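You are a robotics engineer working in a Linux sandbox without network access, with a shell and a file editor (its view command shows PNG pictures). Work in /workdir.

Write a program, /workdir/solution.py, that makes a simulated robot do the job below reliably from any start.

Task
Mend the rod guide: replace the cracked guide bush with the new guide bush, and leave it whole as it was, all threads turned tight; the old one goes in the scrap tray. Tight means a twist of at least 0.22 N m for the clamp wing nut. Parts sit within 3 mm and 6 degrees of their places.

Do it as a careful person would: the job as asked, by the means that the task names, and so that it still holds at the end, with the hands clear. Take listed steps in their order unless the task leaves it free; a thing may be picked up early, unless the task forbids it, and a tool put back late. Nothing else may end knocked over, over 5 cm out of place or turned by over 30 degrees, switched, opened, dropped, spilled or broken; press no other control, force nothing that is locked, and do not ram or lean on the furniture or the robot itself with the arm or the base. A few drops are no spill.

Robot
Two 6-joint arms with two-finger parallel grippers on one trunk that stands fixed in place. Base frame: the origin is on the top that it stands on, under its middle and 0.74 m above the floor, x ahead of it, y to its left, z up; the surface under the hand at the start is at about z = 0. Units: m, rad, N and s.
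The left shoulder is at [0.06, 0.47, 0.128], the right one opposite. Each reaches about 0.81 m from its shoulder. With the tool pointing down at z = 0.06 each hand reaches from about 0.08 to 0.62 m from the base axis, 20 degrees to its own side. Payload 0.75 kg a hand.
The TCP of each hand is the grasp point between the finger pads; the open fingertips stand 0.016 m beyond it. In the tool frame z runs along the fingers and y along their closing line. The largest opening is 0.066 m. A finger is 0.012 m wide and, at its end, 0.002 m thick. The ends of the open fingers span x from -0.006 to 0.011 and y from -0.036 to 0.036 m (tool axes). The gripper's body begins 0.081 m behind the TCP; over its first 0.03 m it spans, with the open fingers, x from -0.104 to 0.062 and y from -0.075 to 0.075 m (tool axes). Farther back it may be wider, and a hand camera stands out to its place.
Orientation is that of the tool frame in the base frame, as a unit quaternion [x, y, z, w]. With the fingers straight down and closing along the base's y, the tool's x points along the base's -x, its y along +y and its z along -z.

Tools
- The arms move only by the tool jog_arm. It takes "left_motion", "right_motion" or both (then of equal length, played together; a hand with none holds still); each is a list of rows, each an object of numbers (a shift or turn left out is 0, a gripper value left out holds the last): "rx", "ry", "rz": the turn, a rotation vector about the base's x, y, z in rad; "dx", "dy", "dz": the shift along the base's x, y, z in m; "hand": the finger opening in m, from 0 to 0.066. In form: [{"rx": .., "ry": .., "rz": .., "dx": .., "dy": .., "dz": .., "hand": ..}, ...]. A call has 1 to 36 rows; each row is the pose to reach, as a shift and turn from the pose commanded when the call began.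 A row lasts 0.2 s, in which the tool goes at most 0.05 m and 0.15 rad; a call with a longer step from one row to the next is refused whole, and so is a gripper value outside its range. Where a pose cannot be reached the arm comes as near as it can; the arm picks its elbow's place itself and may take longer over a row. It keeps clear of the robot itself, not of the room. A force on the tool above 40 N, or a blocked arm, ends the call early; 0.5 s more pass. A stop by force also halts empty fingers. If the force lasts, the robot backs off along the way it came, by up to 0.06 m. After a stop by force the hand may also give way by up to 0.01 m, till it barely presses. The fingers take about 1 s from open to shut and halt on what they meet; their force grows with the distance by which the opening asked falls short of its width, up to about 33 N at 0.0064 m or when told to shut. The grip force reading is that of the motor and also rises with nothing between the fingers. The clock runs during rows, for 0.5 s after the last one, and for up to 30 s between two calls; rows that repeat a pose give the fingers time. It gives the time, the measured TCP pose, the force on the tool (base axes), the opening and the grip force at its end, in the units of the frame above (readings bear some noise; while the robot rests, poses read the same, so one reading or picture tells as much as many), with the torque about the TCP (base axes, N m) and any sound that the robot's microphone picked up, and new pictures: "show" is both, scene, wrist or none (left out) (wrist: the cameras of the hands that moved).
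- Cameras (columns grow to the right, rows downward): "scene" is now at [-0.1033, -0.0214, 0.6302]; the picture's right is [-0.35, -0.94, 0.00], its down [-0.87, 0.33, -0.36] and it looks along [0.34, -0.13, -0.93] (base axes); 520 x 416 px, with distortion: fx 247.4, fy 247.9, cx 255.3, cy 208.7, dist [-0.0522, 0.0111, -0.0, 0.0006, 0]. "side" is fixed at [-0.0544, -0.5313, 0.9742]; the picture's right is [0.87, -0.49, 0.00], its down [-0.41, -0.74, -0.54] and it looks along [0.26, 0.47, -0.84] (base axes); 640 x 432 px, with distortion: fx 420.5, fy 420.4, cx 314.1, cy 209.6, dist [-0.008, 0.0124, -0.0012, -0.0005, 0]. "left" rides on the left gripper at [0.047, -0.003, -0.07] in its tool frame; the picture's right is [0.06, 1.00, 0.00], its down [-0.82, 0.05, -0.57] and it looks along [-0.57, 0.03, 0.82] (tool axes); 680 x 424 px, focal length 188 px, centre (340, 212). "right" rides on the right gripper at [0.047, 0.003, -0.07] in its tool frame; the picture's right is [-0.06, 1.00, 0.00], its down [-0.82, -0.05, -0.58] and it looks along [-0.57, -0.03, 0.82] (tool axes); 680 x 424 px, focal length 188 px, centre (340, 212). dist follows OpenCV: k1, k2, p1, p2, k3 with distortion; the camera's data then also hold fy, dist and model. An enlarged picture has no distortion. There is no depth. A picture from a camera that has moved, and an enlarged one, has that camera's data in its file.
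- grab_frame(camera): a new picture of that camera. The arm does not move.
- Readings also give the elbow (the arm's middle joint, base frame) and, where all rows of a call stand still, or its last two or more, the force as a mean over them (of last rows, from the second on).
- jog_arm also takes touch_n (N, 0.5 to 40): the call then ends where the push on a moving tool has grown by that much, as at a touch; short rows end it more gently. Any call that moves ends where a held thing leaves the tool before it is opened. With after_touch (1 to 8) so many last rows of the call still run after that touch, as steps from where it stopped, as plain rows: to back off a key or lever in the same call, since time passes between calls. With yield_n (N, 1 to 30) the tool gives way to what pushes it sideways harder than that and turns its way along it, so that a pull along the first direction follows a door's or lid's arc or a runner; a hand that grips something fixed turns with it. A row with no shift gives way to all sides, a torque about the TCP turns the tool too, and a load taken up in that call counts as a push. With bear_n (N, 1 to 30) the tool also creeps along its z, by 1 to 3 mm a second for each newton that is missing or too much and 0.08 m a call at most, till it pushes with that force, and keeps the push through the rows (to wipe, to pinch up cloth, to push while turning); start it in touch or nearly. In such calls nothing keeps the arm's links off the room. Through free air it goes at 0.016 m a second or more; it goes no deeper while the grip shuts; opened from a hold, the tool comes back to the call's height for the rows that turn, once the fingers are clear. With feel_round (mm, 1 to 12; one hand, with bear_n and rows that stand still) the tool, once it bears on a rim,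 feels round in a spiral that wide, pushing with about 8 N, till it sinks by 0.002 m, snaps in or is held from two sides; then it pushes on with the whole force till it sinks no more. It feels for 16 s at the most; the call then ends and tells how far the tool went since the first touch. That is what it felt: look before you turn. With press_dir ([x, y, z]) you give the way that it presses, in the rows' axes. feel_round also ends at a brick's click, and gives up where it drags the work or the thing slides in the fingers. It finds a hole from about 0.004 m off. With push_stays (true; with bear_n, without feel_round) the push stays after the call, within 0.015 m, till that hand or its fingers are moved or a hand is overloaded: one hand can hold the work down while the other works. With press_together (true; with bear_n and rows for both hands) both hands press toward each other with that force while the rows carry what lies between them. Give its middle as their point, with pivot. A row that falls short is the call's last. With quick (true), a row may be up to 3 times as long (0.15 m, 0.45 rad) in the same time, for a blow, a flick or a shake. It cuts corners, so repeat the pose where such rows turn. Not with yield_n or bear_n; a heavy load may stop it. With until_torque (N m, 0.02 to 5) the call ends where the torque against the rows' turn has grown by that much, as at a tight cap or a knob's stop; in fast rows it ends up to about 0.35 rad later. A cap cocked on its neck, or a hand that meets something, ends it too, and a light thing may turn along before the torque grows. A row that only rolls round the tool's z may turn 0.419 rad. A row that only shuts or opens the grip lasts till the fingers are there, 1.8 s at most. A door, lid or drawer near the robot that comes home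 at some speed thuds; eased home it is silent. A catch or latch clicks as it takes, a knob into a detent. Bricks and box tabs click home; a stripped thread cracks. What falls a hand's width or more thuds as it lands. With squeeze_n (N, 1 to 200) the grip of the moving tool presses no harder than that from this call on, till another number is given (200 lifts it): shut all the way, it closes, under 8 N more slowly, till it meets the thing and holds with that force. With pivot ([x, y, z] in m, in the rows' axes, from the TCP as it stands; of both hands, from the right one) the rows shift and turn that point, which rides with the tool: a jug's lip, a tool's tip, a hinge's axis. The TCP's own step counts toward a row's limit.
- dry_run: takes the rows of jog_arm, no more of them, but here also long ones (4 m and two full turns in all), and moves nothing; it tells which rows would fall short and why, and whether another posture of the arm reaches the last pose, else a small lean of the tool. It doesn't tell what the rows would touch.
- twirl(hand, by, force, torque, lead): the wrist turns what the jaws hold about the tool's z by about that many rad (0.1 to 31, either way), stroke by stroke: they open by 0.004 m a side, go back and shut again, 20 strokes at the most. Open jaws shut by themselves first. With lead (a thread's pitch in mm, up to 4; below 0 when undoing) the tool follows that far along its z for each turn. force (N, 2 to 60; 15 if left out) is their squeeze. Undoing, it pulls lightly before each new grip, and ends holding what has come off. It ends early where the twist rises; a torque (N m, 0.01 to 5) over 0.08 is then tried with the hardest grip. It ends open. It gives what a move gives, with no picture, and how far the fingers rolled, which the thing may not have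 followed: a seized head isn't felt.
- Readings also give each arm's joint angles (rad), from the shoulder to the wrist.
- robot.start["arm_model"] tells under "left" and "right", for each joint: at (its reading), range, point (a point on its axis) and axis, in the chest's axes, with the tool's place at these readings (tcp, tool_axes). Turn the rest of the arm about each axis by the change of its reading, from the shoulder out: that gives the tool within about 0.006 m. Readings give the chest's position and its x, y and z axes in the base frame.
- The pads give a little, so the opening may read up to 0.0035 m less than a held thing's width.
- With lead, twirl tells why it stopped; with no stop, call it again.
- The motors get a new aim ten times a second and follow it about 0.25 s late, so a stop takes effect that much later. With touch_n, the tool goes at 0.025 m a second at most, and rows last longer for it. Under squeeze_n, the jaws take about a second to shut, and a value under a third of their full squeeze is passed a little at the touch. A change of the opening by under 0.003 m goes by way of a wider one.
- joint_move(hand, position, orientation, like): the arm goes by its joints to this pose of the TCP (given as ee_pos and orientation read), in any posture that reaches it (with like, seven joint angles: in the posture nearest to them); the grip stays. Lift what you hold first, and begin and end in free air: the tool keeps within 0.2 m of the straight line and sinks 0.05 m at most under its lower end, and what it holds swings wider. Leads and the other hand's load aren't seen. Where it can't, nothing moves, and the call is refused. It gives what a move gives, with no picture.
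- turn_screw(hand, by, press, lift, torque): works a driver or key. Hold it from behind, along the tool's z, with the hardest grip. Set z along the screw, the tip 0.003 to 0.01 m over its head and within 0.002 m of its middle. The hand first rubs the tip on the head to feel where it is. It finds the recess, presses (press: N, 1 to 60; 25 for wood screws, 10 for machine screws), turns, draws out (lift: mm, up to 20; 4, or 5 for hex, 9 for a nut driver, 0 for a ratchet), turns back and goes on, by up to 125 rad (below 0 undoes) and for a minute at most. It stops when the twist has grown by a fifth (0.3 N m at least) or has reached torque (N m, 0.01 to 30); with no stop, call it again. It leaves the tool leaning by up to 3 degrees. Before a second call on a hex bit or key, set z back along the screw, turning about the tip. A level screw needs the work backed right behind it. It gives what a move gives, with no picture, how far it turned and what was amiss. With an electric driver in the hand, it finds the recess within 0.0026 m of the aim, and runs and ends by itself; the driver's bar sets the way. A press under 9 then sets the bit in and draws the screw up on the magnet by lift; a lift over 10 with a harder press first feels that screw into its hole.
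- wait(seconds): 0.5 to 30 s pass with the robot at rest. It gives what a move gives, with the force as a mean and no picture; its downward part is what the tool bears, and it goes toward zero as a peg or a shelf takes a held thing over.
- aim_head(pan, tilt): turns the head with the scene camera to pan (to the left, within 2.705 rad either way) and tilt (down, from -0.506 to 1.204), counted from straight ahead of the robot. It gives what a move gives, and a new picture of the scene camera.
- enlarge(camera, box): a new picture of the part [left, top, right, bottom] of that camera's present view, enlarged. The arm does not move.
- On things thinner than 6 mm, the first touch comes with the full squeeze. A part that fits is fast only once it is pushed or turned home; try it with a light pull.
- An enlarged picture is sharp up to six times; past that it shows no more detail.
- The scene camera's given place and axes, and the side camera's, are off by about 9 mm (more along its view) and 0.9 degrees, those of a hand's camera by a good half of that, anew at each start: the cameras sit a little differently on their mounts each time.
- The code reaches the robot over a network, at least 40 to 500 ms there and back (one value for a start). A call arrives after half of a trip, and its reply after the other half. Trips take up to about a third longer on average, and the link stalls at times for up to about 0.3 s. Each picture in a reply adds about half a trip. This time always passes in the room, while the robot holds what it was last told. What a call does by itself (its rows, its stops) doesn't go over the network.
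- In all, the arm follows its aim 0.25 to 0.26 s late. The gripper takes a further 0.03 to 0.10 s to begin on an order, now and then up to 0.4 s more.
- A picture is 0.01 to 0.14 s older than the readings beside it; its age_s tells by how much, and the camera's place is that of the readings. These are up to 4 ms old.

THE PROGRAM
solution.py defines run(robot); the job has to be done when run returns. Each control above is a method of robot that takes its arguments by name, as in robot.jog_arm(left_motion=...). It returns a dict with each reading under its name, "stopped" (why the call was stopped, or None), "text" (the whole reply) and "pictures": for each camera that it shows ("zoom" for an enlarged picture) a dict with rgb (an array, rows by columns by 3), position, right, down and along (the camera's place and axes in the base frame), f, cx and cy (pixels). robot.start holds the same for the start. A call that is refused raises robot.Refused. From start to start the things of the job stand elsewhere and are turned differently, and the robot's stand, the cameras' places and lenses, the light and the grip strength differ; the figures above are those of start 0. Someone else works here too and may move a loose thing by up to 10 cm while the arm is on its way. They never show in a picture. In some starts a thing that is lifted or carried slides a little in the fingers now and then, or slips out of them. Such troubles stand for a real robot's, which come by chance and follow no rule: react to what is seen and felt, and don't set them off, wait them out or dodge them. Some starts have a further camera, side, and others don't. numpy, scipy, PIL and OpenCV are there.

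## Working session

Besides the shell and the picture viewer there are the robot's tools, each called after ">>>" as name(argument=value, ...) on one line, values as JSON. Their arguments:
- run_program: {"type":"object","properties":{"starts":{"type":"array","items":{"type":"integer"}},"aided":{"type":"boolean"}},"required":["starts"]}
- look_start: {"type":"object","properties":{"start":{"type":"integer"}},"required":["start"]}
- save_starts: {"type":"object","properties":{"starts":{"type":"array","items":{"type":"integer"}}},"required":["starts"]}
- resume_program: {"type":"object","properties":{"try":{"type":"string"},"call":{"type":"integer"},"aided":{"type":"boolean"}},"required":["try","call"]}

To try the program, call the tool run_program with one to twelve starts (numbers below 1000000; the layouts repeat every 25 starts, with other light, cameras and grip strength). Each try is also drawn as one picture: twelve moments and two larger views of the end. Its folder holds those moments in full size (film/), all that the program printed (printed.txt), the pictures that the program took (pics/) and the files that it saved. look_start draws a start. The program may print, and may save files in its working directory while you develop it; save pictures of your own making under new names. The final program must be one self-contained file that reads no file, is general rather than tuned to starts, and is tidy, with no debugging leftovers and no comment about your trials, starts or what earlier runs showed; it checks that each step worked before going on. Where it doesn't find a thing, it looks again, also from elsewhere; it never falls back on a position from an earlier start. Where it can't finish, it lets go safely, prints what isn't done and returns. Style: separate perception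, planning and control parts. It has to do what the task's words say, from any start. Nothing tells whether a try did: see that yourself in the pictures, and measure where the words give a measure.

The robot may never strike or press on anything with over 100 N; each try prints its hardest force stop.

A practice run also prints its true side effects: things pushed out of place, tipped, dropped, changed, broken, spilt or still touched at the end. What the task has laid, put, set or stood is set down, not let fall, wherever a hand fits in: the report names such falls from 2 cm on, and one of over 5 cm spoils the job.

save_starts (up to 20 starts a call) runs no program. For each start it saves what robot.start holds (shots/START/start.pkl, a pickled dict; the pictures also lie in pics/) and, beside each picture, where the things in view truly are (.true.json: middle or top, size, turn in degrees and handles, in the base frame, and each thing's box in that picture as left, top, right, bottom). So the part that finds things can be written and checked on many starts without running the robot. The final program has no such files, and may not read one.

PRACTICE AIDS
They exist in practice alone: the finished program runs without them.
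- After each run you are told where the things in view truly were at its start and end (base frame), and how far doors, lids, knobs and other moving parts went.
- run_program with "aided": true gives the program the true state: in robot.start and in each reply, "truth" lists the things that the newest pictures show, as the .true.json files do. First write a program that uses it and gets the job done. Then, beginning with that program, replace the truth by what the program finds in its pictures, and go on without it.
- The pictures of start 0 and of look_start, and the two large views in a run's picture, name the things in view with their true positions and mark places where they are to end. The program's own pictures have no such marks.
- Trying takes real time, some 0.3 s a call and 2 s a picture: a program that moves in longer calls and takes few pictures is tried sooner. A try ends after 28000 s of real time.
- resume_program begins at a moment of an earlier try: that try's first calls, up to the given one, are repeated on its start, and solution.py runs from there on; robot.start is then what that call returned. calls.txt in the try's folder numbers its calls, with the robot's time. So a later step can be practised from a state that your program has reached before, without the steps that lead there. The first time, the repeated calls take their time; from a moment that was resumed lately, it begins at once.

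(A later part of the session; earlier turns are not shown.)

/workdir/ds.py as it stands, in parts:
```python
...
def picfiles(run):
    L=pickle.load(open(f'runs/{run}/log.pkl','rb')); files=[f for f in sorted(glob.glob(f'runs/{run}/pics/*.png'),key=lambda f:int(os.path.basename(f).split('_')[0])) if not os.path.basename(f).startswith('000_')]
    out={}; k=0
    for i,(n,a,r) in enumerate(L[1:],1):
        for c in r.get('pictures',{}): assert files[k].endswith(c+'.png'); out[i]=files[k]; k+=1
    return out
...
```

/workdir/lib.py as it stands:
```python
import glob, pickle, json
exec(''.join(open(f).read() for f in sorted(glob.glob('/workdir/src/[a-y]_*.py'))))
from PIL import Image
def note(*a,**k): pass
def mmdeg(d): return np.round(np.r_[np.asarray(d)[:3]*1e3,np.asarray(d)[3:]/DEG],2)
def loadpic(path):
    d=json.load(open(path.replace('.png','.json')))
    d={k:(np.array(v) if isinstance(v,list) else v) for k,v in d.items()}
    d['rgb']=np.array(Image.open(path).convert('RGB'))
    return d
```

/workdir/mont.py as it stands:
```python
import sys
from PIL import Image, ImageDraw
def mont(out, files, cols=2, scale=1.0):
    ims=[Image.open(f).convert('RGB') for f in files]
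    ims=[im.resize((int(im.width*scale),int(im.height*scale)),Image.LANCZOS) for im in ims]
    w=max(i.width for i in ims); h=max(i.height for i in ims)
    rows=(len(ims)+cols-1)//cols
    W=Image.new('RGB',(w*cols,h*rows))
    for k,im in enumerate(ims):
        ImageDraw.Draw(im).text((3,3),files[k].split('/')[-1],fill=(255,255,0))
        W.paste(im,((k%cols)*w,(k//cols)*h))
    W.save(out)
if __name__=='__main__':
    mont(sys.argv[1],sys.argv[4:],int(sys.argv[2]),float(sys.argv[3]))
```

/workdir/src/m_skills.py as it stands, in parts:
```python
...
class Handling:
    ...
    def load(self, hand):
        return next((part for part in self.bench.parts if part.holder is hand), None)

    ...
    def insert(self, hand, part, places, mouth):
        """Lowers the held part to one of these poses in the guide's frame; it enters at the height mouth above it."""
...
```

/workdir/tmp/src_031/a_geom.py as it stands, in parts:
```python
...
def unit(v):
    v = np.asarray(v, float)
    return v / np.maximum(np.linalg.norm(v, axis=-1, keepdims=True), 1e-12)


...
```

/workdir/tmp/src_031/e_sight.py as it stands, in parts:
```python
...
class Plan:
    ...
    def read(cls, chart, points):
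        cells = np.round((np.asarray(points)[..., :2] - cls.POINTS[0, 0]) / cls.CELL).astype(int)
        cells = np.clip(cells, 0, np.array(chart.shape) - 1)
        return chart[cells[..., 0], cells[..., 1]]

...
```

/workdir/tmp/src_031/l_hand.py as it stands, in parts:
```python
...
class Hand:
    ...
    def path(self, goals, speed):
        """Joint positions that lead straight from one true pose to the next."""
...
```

>>> run_program(starts=[24,209,100,3], aided=true)

```text
start 24: the program ran to its end; ended at 1280 s after 487 calls; force stops 0; side effects: none; picture: runs/034_start24/film.png
truly, at the start (base frame, m): rod guide middle [0.242, -0.035, 0.038], turned -54.0 degrees; new guide bush middle [0.066, 0.142, 0.027], turned 167.0 degrees; shift rod middle [0.251, -0.048, 0.042], turned -54.0 degrees; bush clamp middle [0.218, -0.002, 0.051], turned -54.0 degrees; clamp wing nut middle [0.184, -0.027, 0.071], turned -54.0 degrees; clamp wing nut middle [0.252, 0.023, 0.071], turned -54.0 degrees; cracked guide bush middle [0.218, -0.002, 0.042], turned -54.0 degrees; scrap tray top [0.097, -0.281, 0.004], turned -61.0 degrees; folded work t-shirt middle [0.387, -0.594, 0.029], turned -89.0 degrees; folded work t-shirt middle [0.404, -0.589, 0.009], turned -91.0 degrees; rod guide leaflet middle [0.506, -0.12, 0.133], turned -80.0 degrees; first cream parts board middle [0.166, 0.236, 0.013], turned -92.0 degrees; scrap tray middle [0.097, -0.281, 0.015], turned -61.0 degrees
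truly, at the end (base frame, m): rod guide middle [0.259, -0.022, 0.038], turned -33.0 degrees; new guide bush middle [0.066, 0.142, 0.027], turned 167.0 degrees; shift rod middle [0.273, -0.031, 0.042], turned -33.0 degrees; bush clamp middle [0.226, 0.0, 0.051], turned 147.0 degrees; clamp wing nut middle [0.158, -0.108, 0.012], turned -89.0 degrees; clamp wing nut middle [0.124, 0.066, 0.012], turned -119.0 degrees; cracked guide bush middle [0.226, 0.0, 0.042], turned -33.0 degrees; scrap tray top [0.097, -0.281, 0.004], turned -61.0 degrees; scrap tray middle [0.097, -0.281, 0.015], turned -61.0 degrees; first cream parts board middle [0.166, 0.236, 0.013], turned -92.0 degrees; blue work t-shirt middle [0.404, 0.557, 0.048], its own corners (two of the hem, then the upper outer ends) [[0.42, 0.581, 0.071], [0.314, 0.531, 0.005], [0.39, 0.574, 0.005], [0.468, 0.439, 0.005]], the middle of its top edge [0.419, 0.511, 0.01], 13% lying open; rod guide leaflet middle [0.506, -0.12, 0.133], turned -80.0 degrees; wash basket middle [0.398, 0.55, 0.02], turned -90.0 degrees
done

start 209: the program ran to its end; ended at 894 s after 399 calls; force stops 0; side effects: none; picture: runs/034_start209/film.png
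truly, at the start (base frame, m): rod guide middle [0.197, -0.01, 0.038], turned -134.0 degrees; new guide bush middle [0.227, 0.206, 0.027], turned 28.0 degrees; shift rod middle [0.185, -0.022, 0.042], turned -134.0 degrees; bush clamp middle [0.225, 0.019, 0.051], turned -134.0 degrees; clamp wing nut middle [0.195, 0.048, 0.071], turned -134.0 degrees; clamp wing nut middle [0.255, -0.01, 0.071], turned -134.0 degrees; cracked guide bush middle [0.225, 0.019, 0.042], turned -134.0 degrees; scrap tray top [0.086, -0.23, 0.004], turned -93.0 degrees; rod guide leaflet middle [0.467, 0.096, 0.133], turned -94.0 degrees; first cream parts board middle [0.191, 0.274, 0.013], turned -87.0 degrees; scrap tray middle [0.086, -0.23, 0.015], turned -93.0 degrees; folded work t-shirt middle [0.387, -0.544, 0.029], turned -89.0 degrees; folded work t-shirt middle [0.404, -0.539, 0.009], turned -91.0 degrees
truly, at the end (base frame, m): rod guide middle [0.197, -0.01, 0.038], turned -134.0 degrees; new guide bush middle [0.227, 0.206, 0.027], turned 28.0 degrees; shift rod middle [0.186, -0.022, 0.042], turned -134.0 degrees; bush clamp middle [0.225, 0.019, 0.051], turned -134.0 degrees; clamp wing nut middle [0.274, -0.103, 0.012], turned 60.0 degrees; clamp wing nut middle [0.223, -0.159, 0.012], turned -120.0 degrees; cracked guide bush middle [0.225, 0.019, 0.042], turned -134.0 degrees; scrap tray top [0.086, -0.23, 0.004], turned -93.0 degrees; first cream parts board middle [0.191, 0.274, 0.013], turned -87.0 degrees; scrap tray middle [0.086, -0.23, 0.015], turned -93.0 degrees; rod guide leaflet middle [0.467, 0.096, 0.133], turned -94.0 degrees; blue work t-shirt middle [0.404, 0.607, 0.048], its own corners (two of the hem, then the upper outer ends) [[0.42,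 0.631, 0.071], [0.314, 0.581, 0.005], [0.39, 0.624, 0.005], [0.468, 0.49, 0.005]], the middle of its top edge [0.419, 0.562, 0.01], 13% lying open; wash basket middle [0.398, 0.6, 0.02], turned -90.0 degrees
done

start 100: the program ran to its end; ended at 1112 s after 453 calls; force stops 0; side effects: none; picture: runs/034_start100/film.png
truly, at the start (base frame, m): rod guide middle [0.198, -0.034, 0.038], turned -55.0 degrees; new guide bush middle [0.216, 0.152, 0.027], turned 9.0 degrees; shift rod middle [0.208, -0.048, 0.042], turned -55.0 degrees; bush clamp middle [0.176, -0.001, 0.051], turned -55.0 degrees; clamp wing nut middle [0.141, -0.026, 0.071], turned -55.0 degrees; clamp wing nut middle [0.21, 0.023, 0.071], turned -55.0 degrees; cracked guide bush middle [0.176, -0.001, 0.042], turned -55.0 degrees; scrap tray top [0.11, -0.29, 0.004], turned -127.0 degrees; blue work t-shirt middle [0.404, 0.557, 0.048], its own corners (two of the hem, then the upper outer ends) [[0.42, 0.581, 0.071], [0.314, 0.531, 0.005], [0.39, 0.574, 0.005], [0.468, 0.439, 0.005]], the middle of its top edge [0.419, 0.511, 0.01], 13% lying open; wash basket middle [0.398, 0.55, 0.02], turned -90.0 degrees; folded work t-shirt middle [0.387, -0.594, 0.029], turned -89.0 degrees; folded work t-shirt middle [0.404, -0.589, 0.009], turned -91.0 degrees; rod guide leaflet middle [0.492, -0.126, 0.133], turned -77.0 degrees; scrap tray middle [0.11, -0.29, 0.015], turned -127.0 degrees; first cream parts board middle [0.131, 0.247, 0.013], turned -91.0 degrees
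truly, at the end (base frame, m): rod guide middle [0.198, -0.034, 0.038], turned -55.0 degrees; new guide bush middle [0.216, 0.152, 0.027], turned 9.0 degrees; shift rod middle [0.208, -0.048, 0.042], turned -55.0 degrees; bush clamp middle [0.175, -0.001, 0.051], turned -55.0 degrees; clamp wing nut middle [0.104, -0.118, 0.012], turned 91.0 degrees; clamp wing nut middle [0.129, -0.168, 0.012], turned -119.0 degrees; cracked guide bush middle [0.176, -0.001, 0.042], turned -55.0 degrees; scrap tray top [0.11, -0.29, 0.004], turned -127.0 degrees; scrap tray middle [0.11, -0.29, 0.015], turned -127.0 degrees; first cream parts board middle [0.131, 0.247, 0.013], turned -91.0 degrees; blue work t-shirt middle [0.404, 0.557, 0.048], its own corners (two of the hem, then the upper outer ends) [[0.42, 0.581, 0.071], [0.314, 0.531, 0.005], [0.39, 0.574, 0.005], [0.468, 0.439, 0.005]], the middle of its top edge [0.419, 0.511, 0.01], 13% lying open; wash basket middle [0.398, 0.55, 0.02], turned -90.0 degrees; rod guide leaflet middle [0.498, -0.125, 0.133], turned -76.0 degrees
done

start 3: the program ran to its end; ended at 901 s after 401 calls; force stops 0; side effects: none; picture: runs/034_start3/film.png
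truly, at the start (base frame, m): rod guide middle [0.235, -0.029, 0.038], turned -104.0 degrees; new guide bush middle [0.224, 0.143, 0.027], turned 4.0 degrees; shift rod middle [0.231, -0.045, 0.042], turned -104.0 degrees; bush clamp middle [0.244, 0.01, 0.051], turned -104.0 degrees; clamp wing nut middle [0.204, 0.02, 0.071], turned -104.0 degrees; clamp wing nut middle [0.285, 0.0, 0.071], turned -104.0 degrees; cracked guide bush middle [0.244, 0.01, 0.042], turned -104.0 degrees; scrap tray top [0.06, -0.289, 0.004], turned -108.0 degrees; folded work t-shirt middle [0.387, -0.594, 0.029], turned -89.0 degrees; folded work t-shirt middle [0.404, -0.589, 0.009], turned -91.0 degrees; rod guide leaflet middle [0.502, -0.104, 0.133], turned -93.0 degrees; first cream parts board middle [0.226, 0.238, 0.013], turned -81.0 degrees; scrap tray middle [0.06, -0.289, 0.015], turned -108.0 degrees
truly, at the end (base frame, m): rod guide middle [0.235, -0.029, 0.038], turned -104.0 degrees; new guide bush middle [0.224, 0.143, 0.027], turned 4.0 degrees; shift rod middle [0.231, -0.045, 0.042], turned -104.0 degrees; bush clamp middle [0.245, 0.01, 0.051], turned 76.0 degrees; clamp wing nut middle [0.337, -0.132, 0.012], turned 61.0 degrees; clamp wing nut middle [0.132, 0.061, 0.012], turned -89.0 degrees; cracked guide bush middle [0.245, 0.01, 0.042], turned -103.0 degrees; scrap tray top [0.06, -0.289, 0.004], turned -108.0 degrees; rod guide leaflet middle [0.502, -0.104, 0.133], turned -93.0 degrees; first cream parts board middle [0.226, 0.238, 0.013], turned -81.0 degrees; scrap tray middle [0.06, -0.289, 0.015], turned -108.0 degrees; blue work t-shirt middle [0.404, 0.557, 0.048], its own corners (two of the hem, then the upper outer ends) [[0.42, 0.581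, 0.071], [0.314, 0.531, 0.005], [0.39, 0.574, 0.005], [0.468, 0.439, 0.005]], the middle of its top edge [0.419, 0.511, 0.01], 13% lying open; wash basket middle [0.398, 0.55, 0.02], turned -90.0 degrees
done
```

```bash
cd /workdir; for s in 24 209 100 3; do echo "== $s"; grep -E "=====|TROUBLE|STOP|FLIPSTATE| rest |inserted" runs/034_start$s/log.txt | sed -n '/===== 3/,$p' | cut -c1-120; done; cat > tmp/q7.py <<'EOF'
import sys; sys.path.insert(0,'/workdir')
from ds import *
L=pickle.load(open('runs/034_start24/log.pkl','rb')); last=None
for i,(n,a,r) in enumerate(L):
    g=[t for t in r.get('truth',[]) if t['name']=='rod guide']
    if g:
        k=(g[0]['centre'],g[0]['yaw'])
        if k!=last: print(i,n,len(a.get('right_motion',[])),len(a.get('left_motion',[])),k,r.get('right_ee_pos'),r.get('right_contact_force'))
        last=k
EOF
python3 tmp/q7.py
```

```text
== 24
161 ===== 3 take the clamp off 446.6
177 rest False 0.34 [0 0 1 0]
187 ===== 4 flip 497.3
187 FLIPSTATE 1.0
203 rest True 3.41 [0.84 0.01 -0.54 0.02]
216 FLIPSTATE 1.0
234 rest True 3.41 [-0.68 0.01 -0.73 0.02]
246 FLIPSTATE -0.0
260 rest True 0.97 [0.7 -0 0.71 0.01]
273 FLIPSTATE -1.0
273 ===== 5 put the clamp on 727.7
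287 rest True 3.43 [-0.77 0.02 -0.64 0.02]
315 rest True 3.4 [0.76 0.01 -0.65 0.02]
343 rest True 3.4 [-0.77 0 -0.64 0.02]
374 rest True 0.99 [-0.68 -0.03 0.74 0.01]
415 inserted clamp [0.16 0.49 -1.23 1.15 -0.31 0.22]
415 ===== 6 flipnut 1101.2
438 FLIPSTATE nut -0.02
438 ===== 7 right 1160.3
454 rest True 0.93 [0.08 0.66 0.75 0.01]
477 rest False 0.48 [0 0 1 0]
== 209
133 ===== 3 take the clamp off 302.9
146 TROUBLE the clamp does not come off
170 rest False 0.34 [0 0 1 0]
180 ===== 4 flip 399.1
180 FLIPSTATE 1.0
196 rest True 3.42 [-0.62 -0.02 -0.79 0.02]
208 FLIPSTATE 0.0
222 rest True 1.1 [0.75 -0.03 0.66 0.01]
236 FLIPSTATE -1.0
236 ===== 5 put the clamp on 528.3
255 rest True 3.4 [0.77 0 -0.64 0.02]
284 rest True 3.41 [-0.77 -0.01 -0.64 0.02]
316 rest True 0.96 [-0.61 0.03 0.79 0.01]
357 inserted clamp [-0.53 -0.96 -0.62 -1.24 -1 -0.03]
357 ===== 6 flipnut 801.5
378 FLIPSTATE nut 1.0
378 ===== 7 right 851.5
389 rest False 0.48 [0 0 1 0]
== 100
129 ===== 3 take the clamp off 332.9
145 rest False 0.34 [0 0 1 0]
154 ===== 4 flip 378.7
154 FLIPSTATE 1.0
170 rest True 3.4 [0.83 -0 -0.56 0.02]
183 FLIPSTATE 0.0
198 rest True 0.93 [-0.6 0 0.8 0.01]
211 FLIPSTATE -1.0
211 ===== 5 put the clamp on 519.7
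226 rest True 3.4 [0.77 -0.01 -0.64 0.02]
254 rest True 3.41 [-0.77 -0.01 -0.64 0.02]
281 rest True 3.4 [0.77 0 -0.64 0.02]
310 rest True 3.4 [0.76 0 -0.64 0.02]
336 rest True 1.07 [0.75 0.02 0.66 0.01]
379 inserted clamp [-1.34 0.99 -0.92 1.44 2.49 -0.01]
379 ===== 6 flipnut 932.3
402 FLIPSTATE nut -0.0
402 ===== 7 right 993.7
417 rest True 0.95 [-0.11 -0.66 0.74 0.01]
443 rest False 0.48 [0 0 1 0]
== 3
128 ===== 3 take the clamp off 303.1
145 rest False 0.34 [0 0 1 0]
154 ===== 4 flip 350.1
154 FLIPSTATE 1.0
169 rest True 3.44 [0.81 0.02 -0.59 0.02]
183 FLIPSTATE 1.0
197 rest True 3.4 [0.81 0 -0.58 0.02]
209 FLIPSTATE 0.0
225 rest True 1.1 [-0.78 0.01 0.62 0.01]
240 FLIPSTATE -1.0
240 ===== 5 put the clamp on 556.0
255 rest True 3.4 [0.77 0 -0.64 0.02]
284 rest True 0.91 [0.65 -0.01 0.76 0.01]
326 inserted clamp [0.91 0.77 0.86 -0.52 -2.27 -0.04]
326 ===== 6 flipnut 739.7
349 FLIPSTATE nut -0.04
349 ===== 7 right 794.0
365 rest True 0.91 [-0.1 -0.63 0.77 0.01]
390 rest False 0.48 [0 0 1 0]
0 start 0 0 ([0.242, -0.035, 0.038], -54.0) [0.3952, -0.4685, 0.2226] [0.1, 0.7, -0.5]
39 jog_arm 11 0 ([0.242, -0.034, 0.038], -54.0) [0.181, -0.0277, 0.0814] [-0.4, -0.1, 4.9]
74 jog_arm 11 0 ([0.259, -0.022, 0.038], -33.0) [0.2013, -0.035, 0.0875] [3.3, -8.8, 0.3]
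```

```bash
cd /workdir && awk '$1>=28 && $1<=100' runs/034_start24/log.txt | grep -vE "   arm|trim" | cut -c1-170
```

```text
28 turn 3.14 ([-4.0, -5.8, -0.7], [-0.09, -0.01, -0.11], 0.0169, 33.0)
30 turn 3.14 ([-2.0, -5.0, 0.6], [0.17, -0.07, -0.14], 0.0167, 32.9)
32 turn 3.14 ([-0.2, 3.3, 1.9], [0.0, -0.03, -0.2], 0.0167, 33.0)
33 sight 0.83 340 [0.24 -0.11 0.37 -0.19 -0.24 -0.14]
34 measure wing nut 0.84 392 [0.63 0.24 0.31 0.16 -0.19 0.29]
34 nut at [-0.35 -0.58 61.87 -0.17 -0.27 -141.36]
35 turn 3.14 ([0.1, -0.3, 1.6], [-0.03, 0.01, -0.14], 0.0167, 33.1)
37 turn 3.13 ([-0.7, -1.0, 3.4], [-0.07, 0.09, -0.18], 0.0168, 33.3)
39 turn 3.15 ([-0.4, -0.1, 4.9], [0.02, -0.06, -0.12], 0.0166, 33.1)
40 sight 0.81 330 [-0.42 -0.46 0.1 -0.15 -0.08 0.01]
41 measure wing nut 0.86 410 [-0.52 -0.28 -0.11 0.11 0.25 -0.29]
41 nut at [-0.23 -0.54 63.64 0.02 0.28 38.52]
42 turn 3.13 ([-2.7, -8.4, 1.4], [0.14, 0.12, -0.17], 0.0167, 32.7)
44 turn 3.15 ([-1.2, -3.8, 1.8], [0.11, -0.04, -0.14], 0.0169, 32.6)
46 turn 3.14 ([-0.9, -4.4, 2.5], [-0.09, -0.03, -0.13], 0.0167, 32.5)
47 sight 0.83 351 [0.11 0.08 0.45 -0.1 -0.07 0.06]
48 measure wing nut 0.88 417 [0.4 0.2 0.15 -0.02 -0.1 -0.39]
48 nut at [-0.19 -0.41 65.67 -0.13 -0.02 -141.81]
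49 go right [-0.1 -0.8 -0.49 -0.42 -0.12 -0.15]
50 turn 3.15 ([-2.4, -5.4, 0.3], [0.22, -0.12, -0.18], 0.0165, 32.6)
52 turn 3.13 ([-1.0, -4.1, -0.7], [0.28, -0.08, -0.18], 0.0169, 33.2)
54 turn 3.14 ([-1.3, -1.5, 0.0], [-0.09, 0.04, -0.12], 0.0169, 33.1)
56 turn 3.14 ([-0.4, -2.0, -0.4], [0.09, 0.0, -0.13], 0.0168, 33.3)
57 go right [0.2 0.43 -0.86 -0.2 0.09 0.23]
57   fed 0.9 -0.7
58 go right [0.85 0.46 -1.76 -0.29 -0.05 -0.08]
58   fed 1.8 0.5
58 feed 1.8 -0.0 ([1.6, 6.1, -0.5], [-0.11, -0.04, 0.03], 0.0168, 33.4)
59 go right [-0.58 -0.07 -1.29 -0.2 0.18 -0.04]
59   fed 1.3 -1.1
60 go right [-0.32 0.17 -1.42 -0.35 0.18 0.11]
60   fed 1.4 2.6
60 feed 1.4 -0.0 ([1.0, 2.4, -2.6], [0.03, 0.01, -0.04], 0.0025, 33.2)
60 TROUBLE the wing nut slipped out of the fingers
64 go right [-2.06 0.82 -2.7 -0.03 0.3 -0.02]
65 go right [0.19 -3.28 -0.48 -0.26 0.19 0.03]
65 sight 0.79 258 [-0.38 0.21 -0.06 -0.02 0.03 0.04]
66 go right [0.03 2.3 0.22 -0.07 -0.11 -0.02]
66 sight 0.78 419 [0.31 0.23 -0.14 0.06 0.09 -0.13]
67 search wing nut 0.67 [189.77 -31.16 66.35 1.03 0.03 -14.87]
68 go right [0.39 -0.34 0.17 -0.08 -0.09 -0.15]
68 sight 0.8 343 [0.23 -0.86 0.56 -0.28 -0.15 -0.08]
69 confirm wing nut 0.67 [0.67 0.35 0.67 0.35 0.67 0.66 0.68] [189.85 -31.84 65.89 -0.51 0.12 165.2]
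70 go right [0.87 0.23 -0.49 0.05 -0.16 -0.24]
70 sight 0.83 330 [0.41 0 -0.02 -0.06 -0.15 -0.03]
71 measure wing nut 0.86 413 [0.28 -0.12 1.41 0.32 0.69 -0.06]
71 nut at [-0.02 -0.52 67.29 1.43 0.03 -140.73]
72 go right [0.29 1.16 0.88 0.14 -0.14 0.08]
72 sight 0.85 346 [-0.19 -0.19 0.65 -0.07 -0.19 0.07]
74 STOP stopped in row 6 (right hand): the torque grew by the amount asked; the commanded pose is now the measured one ['left_gripper_force: 0.1', 'right_width: 0.0169', 
74 TROUBLE the right arm was stopped (stopped in row 6 (right hand): the torque grew by the amount asked; the commanded pose is now the measured one)
77 go right [-18.18 7.58 -2.42 0.27 0.62 -0.62]
78 go right [-0.12 0.41 -1.37 -0.21 0.29 -0.28]
78 sight 0.81 297 [-0.82 21.12 0.24 -0.08 0.06 20.14]
79 go right [-0.04 -1.29 -0.87 -0.04 -0.25 0.18]
79 sight 0.8 311 [1.24 -1.1 0.1 -0.1 -0.19 -0.1]
80 measure wing nut 0.87 345 [0.26 0.31 -0.96 0.02 -0.32 -13.68]
80 nut at [-0 -0.41 66.33 -0.41 -0.17 -154.41]
81 go right [1.09 1.62 2.11 0.11 -0.25 -0.14]
81 sight 0.8 319 [0.1 0.08 0.46 -0.05 -0.1 0.03]
82 go right [0.07 0.05 0.73 0.04 -0.09 0.01]
83 turn 2.97 ([0.3, 1.1, 1.3], [0.08, -0.01, -0.13], 0.0166, 33.7)
85 turn 3.14 ([-1.1, 1.2, 0.2], [-0.12, -0.03, -0.08], 0.0169, 32.8)
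87 turn 3.14 ([-1.6, -2.3, -0.3], [-0.03, -0.07, -0.12], 0.0168, 33.0)
88 go right [0.24 -0.43 -0.4 -0.06 -0.1 0.09]
88   fed 0.4 1.5
89 go right [0.06 1.16 -1.12 0.06 -0.01 0.04]
89   fed 1.1 -0.3
89 feed 1.1 -0.0 ([2.4, 9.0, 0.3], [-0.13, -0.06, -0.05], 0.0168, 33.2)
90 go right [0.2 0.12 -0.35 0.08 -0.02 0.04]
90   fed 0.3 0.1
91 go right [0.3 0.58 -0.19 0.09 0.02 -0.12]
91   fed 0.2 1.1
91 feed 0.2 -0.0 ([2.1, 4.5, -1.1], [0.09, -0.04, -0.06], 0.0168, 33.0)
92 measure wing nut 0.85 312 [-0.5 -0.58 -1.86 0 -0.25 0.09]
92 held wing nut [-0.42 -0.01 -0.43 -0.04 -0.46 -0.39] 16.8
92 rest False 0.48 [0 0 1 0]
92 place 0.13 [162 -114 0 -0 -0 -90] [-0.01 -0 -1]
93 go right [-1.27 -3.83 -1.4 -0.25 0.07 -0.16]
93 sight 0.88 81 [-0.7 0.97 0.78 0.48 0.05 -0.11]
94 measure wing nut 0.94 358 [-0.1 0.04 -0.06 0.02 0.96 0.02]
94 held wing nut [-0.51 0.02 -0.49 -0.02 0.49 -0.37] 16.8
95 go right [1.43 0.7 -1.19 -0.03 0.03 -0.03]
95   fed -1.2 -0.3
96 go right [1.74 2 -0.12 0.21 -0.12 -0.07]
96   fed -0.1 -1.6
97 go right [1.46 2.64 2.27 0.3 -0.14 -0.14]
97   fed 2.3 2.9
98 go right [1.48 2.8 6.66 0.54 -0.15 -0.08]
98   fed 6.7 5.9
99 feed -1.3 -7.9 ([0.4, 0.2, -1.3], [-0.08, 0.1, 0.04], 0.0168, 32.4)
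```

```bash
cd /workdir && cat > tmp/q8.py <<'EOF'
import sys; sys.path.insert(0,'/workdir')
from ds import *
import re
for s in sys.argv[1:]:
    L=pickle.load(open(f'runs/034_start{s}/log.pkl','rb'))
    lines=open(f'runs/034_start{s}/log.txt').read().split('\n')
    rests=[int(l.split()[0]) for l in lines if re.match(r'\d+ rest True 3',l)]
    for n in rests:
        for i in range(n+1,n+14):
            nm,a,r=L[i]; rows=a.get('right_motion',[])
            if len(rows)>3 and 'hand' not in rows[0] and 'hand' in rows[1]:
                c=lambda r:[(t['centre'],t['tilt']) for t in r.get('truth',[]) if t['name']=='bush clamp'][0]
                a0,a1=c(L[i-1][2]),c(r); R=Rotation.from_quat(r['right_orientation']).as_matrix(); back=-unit(R[:,2]*(1,1,0))
                print(s,i,len(rows),a0[1],'->',a1[1],'moved back',round(1e3*back@(np.array(a1[0])-a0[0])),'z0',a0[0][2],'dt',round(r['time_s']-L[i-1][2]['time_s'],1),[l.split('held clamp')[1] for l in lines if 'held clamp' in l and n<int(l.split()[0])<i][-1])
EOF
python3 tmp/q8.py 24 209 100 3; awk '$1>=133 && $1<=160' runs/034_start209/log.txt | grep -vE "   arm|trim" | cut -c1-170
```

```text
24 212 20 51 -> 0 moved back -9 z0 0.015 dt 4.9  [-0.24 0.63 2.66 0.99 7.55 0.05] 23.2
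24 242 20 51 -> 90 moved back 26 z0 0.015 dt 4.8  [-0.29 -1.11 4.04 -5.41 6.89 -0.5] 23.0
24 296 20 130 -> 180 moved back -7 z0 0.015 dt 4.8  [0.57 1.3 5.77 -0.09 -0.91 1.2] 23.3
24 324 20 130 -> 180 moved back -8 z0 0.015 dt 4.9  [-0 1.73 2.58 0.53 -0.32 0.12] 23.2
24 351 20 130 -> 90 moved back 13 z0 0.015 dt 4.8  [-0.23 -0.71 4.72 -1.04 0.53 -0.35] 23.1
209 204 20 50 -> 90 moved back 12 z0 0.015 dt 4.7  [-0.36 -0.45 3.37 1.29 11.96 -0.1] 23.2
209 264 20 130 -> 180 moved back -8 z0 0.015 dt 4.6  [0.16 -1.97 2.05 0.15 0.26 -0.02] 23.1
209 293 20 130 -> 90 moved back 10 z0 0.015 dt 4.6  [0.01 1.19 0.22 1.16 -0.46 0.19] 23.3
100 179 20 50 -> 90 moved back 17 z0 0.015 dt 4.8  [-0.42 2.23 2.27 0.69 5.66 -0.19] 23.6
100 234 20 130 -> 180 moved back 27 z0 0.015 dt 4.7  [-0.05 0.23 2.03 0.91 -0.26 0.02] 23.3
100 262 20 129 -> 180 moved back -8 z0 0.015 dt 4.7  [0.01 1.54 1.28 0.67 -0.02 0.01] 23.2
100 289 20 130 -> 180 moved back -8 z0 0.015 dt 4.8  [0.13 2.59 3 0.55 -0.48 -0.28] 23.4
100 318 20 131 -> 90 moved back 11 z0 0.015 dt 4.8  [0.29 1.46 2.64 0.77 -0.77 -0.39] 23.3
3 178 20 47 -> 0 moved back -6 z0 0.015 dt 4.6  [0.03 1.02 4.33 -0.64 4.16 0.15] 23.4
3 205 20 50 -> 90 moved back 12 z0 0.015 dt 4.6  [-0.52 2.13 1.52 0.43 3.17 0.81] 23.3
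3 263 20 130 -> 90 moved back 15 z0 0.015 dt 4.6  [0.25 -3.29 2.63 -0.19 0.22 0.15] 23.1
133 measure wing nut 0.82 427 [1.32 0.11 1.58 0.11 0.12 -0.19]
133 truth [('new guide', -176, -128, 27, 162, 0), ('shift rod', 16, 0, 42, 0, 0), ('bush clam', -40, 1, 51, 0, 0), ('clamp win', 14, 122, 12, -166, 0), ('clamp win', 89, 
133 ===== 3 take the clamp off 302.9
133 grasps right 0.03 (True, 24, ([ 0.,  0., -1.]))
133 grasps left 0.0 (True, 24, ([ 0.,  0., -1.]))
133 grasps right 0.03 (True, 24, ([ 0.,  0., -1.]))
134 go right [-0.21 1.98 2.17 0.35 -0.27 0.27]
134 sight 0.88 389 [-0.47 0.27 -0.2 -0.03 0.39 -0.06]
135 measure clamp 0.97 298 [0.34 -0.6 -0.46 -1.57 -1.26 -0.04]
136 go right [0.21 -0.01 0.61 0.17 0.07 0]
137 sight 0.84 306 [-0.04 0.13 0.21 -0.12 0.26 -0.12]
138 measure clamp 0.92 282 [-0.06 -0.05 0.33 0.31 0.16 -0]
139 seize clamp True ([0.1, 0.7, -0.3], [-0.06, 0.04, -0.04], 0.0233, 28.2)
140 go right [0.69 -0.19 -2.83 -0.16 -0.17 0.06]
140   fed 2.8 1.5
141 go right [-0.16 -0.17 -4.27 -0.33 0.15 0.08]
141   fed 4.3 2.9
142 go right [-0.09 -1.09 -4.41 -0.56 0.07 -0.1]
142   fed 4.4 2.7
143 go right [0.14 -1.24 -4.65 -0.67 0.06 0.07]
143   fed 4.7 5.4
144 feed 29.7 25.0 ([-1.2, -4.9, -3.5], [0.09, -0.08, -0.03], 0.0233, 28.5)
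145 go right [-0.11 -0.17 -0.26 -0.18 0.08 0.09]
146 TROUBLE the clamp does not come off
149 go right [0.71 -0.16 -0.31 -0.34 0.24 -0.05]
150 go right [-1.01 -1.01 -1.85 -0.36 0.17 0.06]
150 sight 0.87 234 [0 0.18 -1.52 -0.02 0.12 -0.01]
151 go right [-0.52 -1.74 3.36 -0.04 -0.19 -0.16]
151 sight 0.78 289 [-0.16 0.34 -0.64 0.15 0.24 0.03]
152 search clamp 0.64 [220.18 19.82 40.8 -1.22 0 -133.84]
153 go right [1.11 -0.1 0.48 0.14 0.22 -0.15]
153 sight 0.81 359 [0.36 -0.09 0.48 -0.11 -0.23 -0.09]
154 confirm clamp 0.64 [0.5 0.66 0.39 0.5 0.42 0.51 0.5] [220.89 21.08 40.83 -0.83 -2.15 -134.29]
154 grasps right 0.03 (True, 24, ([ 0.02,  0.02, -1.  ]))
154 grasps left 0.01 (True, 24, ([-0.02, -0.02, -1.  ]))
154 grasps right 0.03 (True, 24, ([ 0.02,  0.02, -1.  ]))
155 go right [1.11 0.7 0.19 0.15 -0.23 -0.29]
155 sight 0.83 287 [-1.02 -0.17 0.25 -0.15 0.43 -0.23]
156 measure clamp 0.94 299 [0.53 -1.25 0.89 -2.89 -0.82 0.37]
157 go right [-0.33 0.64 -0.66 -0.16 0.08 0.24]
158 sight 0.84 300 [0.39 -0.16 0.06 -0.11 0.2 -0.01]
159 measure clamp 0.91 276 [0.07 0.17 0.3 0.41 0.08 -0.03]
160 seize clamp True ([2.1, 7.3, 0.4], [-0.16, -0.07, -0.08], 0.0236, 27.7)
```

```bash
cd /workdir && cat > tmp/q9.py <<'EOF'
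import sys; sys.path.insert(0,'/workdir')
from ds import *
L=pickle.load(open('runs/034_start24/log.pkl','rb'))
for i in (54,55,56,70,72,73,74,75,76):
    n,a,r=L[i]; rows=a.get('right_motion',[])
    print(i,n,len(rows),{k:v for k,v in a.items() if 'motion' not in k},r['time_s'],r['right_ee_pos'],r['right_joint angles'],r['right_contact_force'],r['right_torque'],r['right_width'])
    print('    ',[(t['name'][:9],t['centre'],t['yaw'],t.get('tilt')) for t in r['truth'] if 'nut' in t['name'] or t['name']=='rod guide'])
    if i in(74,):
        for x in rows: print('      ',{k:round(v,4) for k,v in x.items()})
        print(r['text'][:1500])
print(picfiles('034_start24')[72],picfiles('034_start24')[71])
EOF
python3 tmp/q9.py | cut -c1-260; grep -l "torque grew" runs/*/log.txt runs/*/calls.txt 2>/dev/null
```

```text
54 jog_arm 11 {'until_torque': 0.7} 148.6 [0.182, -0.0278, 0.0864] [1.285, 0.403, 0.0, 1.491, 0.038, 1.239, -1.593] [-1.3, -1.5, 0.0] [-0.09, 0.04, -0.12] 0.0169
     [('rod guide', [0.242, -0.034, 0.038], -54.0, 0), ('clamp win', [0.184, -0.027, 0.079], -16.0, 0), ('clamp win', [0.252, 0.023, 0.071], -53.0, 0)]
55 jog_arm 11 {'show': 'none'} 152.1 [0.1825, -0.0278, 0.0865] [1.285, 0.403, 0.0, 1.489, 0.037, 1.239, 1.552] [0.8, 0.6, 0.0] [-0.09, 0.07, 0.11] 0.0539
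     [('rod guide', [0.242, -0.034, 0.038], -54.0, 0), ('clamp win', [0.184, -0.027, 0.078], -16.0, 0), ('clamp win', [0.252, 0.023, 0.071], -53.0, 0)]
56 jog_arm 11 {'until_torque': 0.7} 155.8 [0.1821, -0.0279, 0.0864] [1.285, 0.403, 0.0, 1.491, 0.038, 1.239, -1.59] [-0.4, -2.0, -0.4] [0.09, 0.0, -0.13] 0.0168
     [('rod guide', [0.242, -0.034, 0.038], -54.0, 0), ('clamp win', [0.184, -0.027, 0.079], 165.0, 1), ('clamp win', [0.252, 0.023, 0.071], -53.0, 0)]
70 jog_arm 7 {'show': 'wrist'} 197.6 [0.1833, -0.0273, 0.1123] [1.281, 0.377, 0.0, 1.442, 0.042, 1.309, 1.538] [0.8, 1.5, -0.4] [-0.1, 0.06, -0.13] 0.0538
     [('rod guide', [0.242, -0.034, 0.038], -54.0, 0), ('clamp win', [0.184, -0.027, 0.078], 166.0, 0), ('clamp win', [0.252, 0.023, 0.071], -53.0, 0)]
72 jog_arm 10 {'show': 'wrist'} 201.4 [0.1833, -0.0269, 0.0865] [1.283, 0.401, 0.0, 1.489, 0.042, 1.236, 1.534] [2.5, 1.4, -0.7] [-0.06, 0.06, 0.09] 0.0538
     [('rod guide', [0.242, -0.034, 0.038], -54.0, 0), ('clamp win', [0.184, -0.027, 0.078], 166.0, 0), ('clamp win', [0.252, 0.023, 0.071], -53.0, 0)]
73 jog_arm 3 {'show': 'none'} 203.2 [0.1824, -0.0281, 0.0867] [1.285, 0.401, 0.0, 1.489, 0.04, 1.243, 1.538] [-0.1, -1.9, -1.0] [0.09, 0.02, 0.06] 0.0538
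     [('rod guide', [0.242, -0.034, 0.038], -54.0, 0), ('clamp win', [0.184, -0.027, 0.078], 166.0, 0), ('clamp win', [0.252, 0.023, 0.071], -53.0, 0)]
74 jog_arm 11 {'until_torque': 0.7} 205.8 [0.2013, -0.035, 0.0875] [1.243, 0.4, 0.0, 1.491, 0.035, 1.248, 0.696] [3.3, -8.8, 0.3] [0.12, 0.12, 0.05] 0.0169
     [('rod guide', [0.259, -0.022, 0.038], -33.0, 0), ('clamp win', [0.202, -0.035, 0.078], 174.0, 0), ('clamp win', [0.248, 0.035, 0.071], -33.0, 0)]
       {'dx': 0.0, 'dy': 0.0, 'dz': 0.0, 'rx': 0.0, 'ry': 0.0, 'rz': 0.0, 'hand': 0.0}
       {'dx': 0.0, 'dy': 0.0, 'dz': 0.0, 'rx': 0.0, 'ry': 0.0, 'rz': 0.0, 'hand': 0.0}
       {'dx': 0.0, 'dy': 0.0, 'dz': 0.0, 'rx': 0.0108, 'ry': -0.0184, 'rz': 0.3912, 'hand': 0.0}
       {'dx': 0.0, 'dy': 0.0, 'dz': 0.0, 'rx': 0.0215, 'ry': -0.0368, 'rz': 0.7824, 'hand': 0.0}
       {'dx': 0.0, 'dy': 0.0, 'dz': 0.0, 'rx': 0.0323, 'ry': -0.0551, 'rz': 1.1736, 'hand': 0.0}
       {'dx': 0.0, 'dy': 0.0, 'dz': 0.0, 'rx': 0.0431, 'ry': -0.0735, 'rz': 1.5648, 'hand': 0.0}
       {'dx': 0.0, 'dy': 0.0, 'dz': 0.0, 'rx': 0.0538, 'ry': -0.0919, 'rz': 1.9559, 'hand': 0.0}
       {'dx': -0.0, 'dy': 0.0, 'dz': 0.0, 'rx': 0.0646, 'ry': -0.1103, 'rz': 2.3471, 'hand': 0.0}
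       {'dx': -0.0, 'dy': 0.0, 'dz': 0.0, 'rx': 0.0754, 'ry': -0.1287, 'rz': 2.7383, 'hand': 0.0}
       {'dx': -0.0, 'dy': 0.0, 'dz': 0.0, 'rx': 0.0861, 'ry': -0.1471, 'rz': 3.1295, 'hand': 0.0}
       {'dx': -0.0, 'dy': 0.0, 'dz': 0.0, 'rx': 0.0861, 'ry': -0.1471, 'rz': 3.1295, 'hand': 0.0}
time_s: 205.8
left_ee_pos: [0.2005, 0.3287, 0.199]
left_orientation: [0.382, 0.924, 0.007, -0.004]
left_contact_force: [-0.1, 1.2, 1.0]
left_torque: [0.02, 0.01, -0.04]
left_width: 0.0654
left_gripper_force: 0.1
left_joint angles: [0.798, -0.52, 0.0, 2.154, -0.009, 1.52, 0.014]
left_elbow: [-0.0078, 0.5412, 0.4192]
right_ee_pos: [0.2013, -0.035, 0.0875]
right_orientation: [-0.264, 0.964, 0.011, -0.012]
right_contact_force: [3.3, -8.8, 0.3]
right_torque: [0.12, 0.12, 0.05]
right_width: 0.0169
right_gripper_force: 32.6
right_joint angles: [1.243, 0.4, 0.0, 1.491, 0.035, 1.248, 0.696]
right_elbow: [0.1151, -0.3068, 0.3822]
right joints allow a turn about the tool's z of: [2.269, -3.665]
chest position: [0.0, 0.0, 0.1281]
chest axes: [[1.0, 0.0, 0.0], [0.0, 1.0, 0.0], [0.0, 0.0, 1.0]]
head pan, tilt: [0.0, 1.201]
stopped in row 6 (right hand): the torque grew by the amount asked; the commanded pose is now the measured one
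75 jog_arm 0 {} 207.1 [0.2013, -0.0351, 0.0875] [1.243, 0.4, 0.0, 1.491, 0.033, 1.248, 0.73] [4.2, -7.8, 1.8] [0.21, 0.13, 0.15] 0.0169
     [('rod guide', [0.259, -0.022, 0.038], -33.0, 0), ('clamp win', [0.202, -0.035, 0.078], 172.0, 0), ('clamp win', [0.248, 0.035, 0.071], -33.0, 0)]
76 jog_arm 2 {} 208.8 [0.1847, -0.028, 0.0875] [1.278, 0.4, 0.0, 1.491, 0.042, 1.237, 0.731] [0.7, -0.4, 1.1] [-0.09, -0.03, 0.13] 0.0439
     [('rod guide', [0.259, -0.022, 0.038], -33.0, 0), ('clamp win', [0.202, -0.035, 0.078], 172.0, 0), ('clamp win', [0.248, 0.035, 0.071], -33.0, 0)]
runs/034_start24/pics/094_right.png runs/034_start24/pics/093_zoom.png
runs/010_start3/log.txt
runs/034_start24/log.txt
```

```bash
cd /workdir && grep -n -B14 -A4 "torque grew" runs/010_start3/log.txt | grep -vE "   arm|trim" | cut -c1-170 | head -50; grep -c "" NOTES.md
```

```text
408-239 go right [0.69 0.81 -0.53 0.11 -0.16 0.28] None
411-241 turn -3.15 ([-0.9, -3.6, 0.2], [0.01, 0.09, 0.18], 0.0167, 33.1) None
412-243 turn -3.12 ([3.1, 6.1, 0.7], [-0.21, 0.11, 0.28], 0.0165, 33.2) None
413-245 turn -3.15 ([1.8, 4.9, 0.3], [-0.19, 0.17, 0.31], 0.0167, 33.2) None
414-246 sight 0.91 180 [0.13 -0.29 0.16 0.14 0.04 0.1]
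415-246 measure wing nut 0.55 56 [0.1 0.07 -0.28 -0.08 0.07 -1.03]
416-246 nut at [-0.04 0.12 55.32 -0.11 0 73.49]
418-247 go right [-0.71 -2.62 -1.48 -0.61 0.11 0.4] None
421:249 turn 0.03 ([2.1, 2.5, 1.1], [0.01, -0.02, 0.44], 0.0266, 32.7) stopped in row 2 (right hand): the torque grew by the amount asked; the commanded pose is now the m
26
```

```bash
cd /workdir && python3 mont.py tmp/m.png 2 1 runs/034_start24/pics/093_zoom.png runs/034_start24/pics/094_right.png $(ls runs/034_start24/pics/* | grep -E "/(10[0-3])_" | head -2); ls runs/034_start24/pics | sed -n 25,50p | tr '\n' ' '; grep -h -B3 -A22 "wing nut slipped" runs/0[23]*/log.txt | grep -E "TROUBLE|nut at|turn |STOP" | cut -c1-120 | head -50
```

```text
014_scene.json 014_scene.png 015_zoom.json 015_zoom.png 016_scene.json 016_scene.png 017_zoom.json 017_zoom.png 018_zoom.json 018_zoom.png 019_scene.json 019_scene.png 020_zoom.json 020_zoom.png 021_zoom.json 021_zoom.png 022_right.json 022_right.png 024_right.json 024_right.png 026_right.json 026_right.png 027_zoom.json 027_zoom.png 028_right.json 028_right.png 60 TROUBLE the wing nut slipped out of the fingers
71 nut at [-0.02 -0.52 67.29 1.43 0.03 -140.73]Traceback (most recent call last):
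  File "/workdir/mont.py", line 14, in <module>
    mont(sys.argv[1],sys.argv[4:],int(sys.argv[2]),float(sys.argv[3]))
    ~~~~^^^^^^^^^^^^^^^^^^^^^^^^^^^^^^^^^^^^^^^^^^^^^^^^^^^^^^^^^^^^^^
  File "/workdir/mont.py", line 4, in mont
    ims=[Image.open(f).convert('RGB') for f in files]
         ~~~~~~~~~~^^^
    raise UnidentifiedImageError(msg)
PIL.UnidentifiedImageError: cannot identify image file 'runs/034_start24/pics/102_right.json'
```

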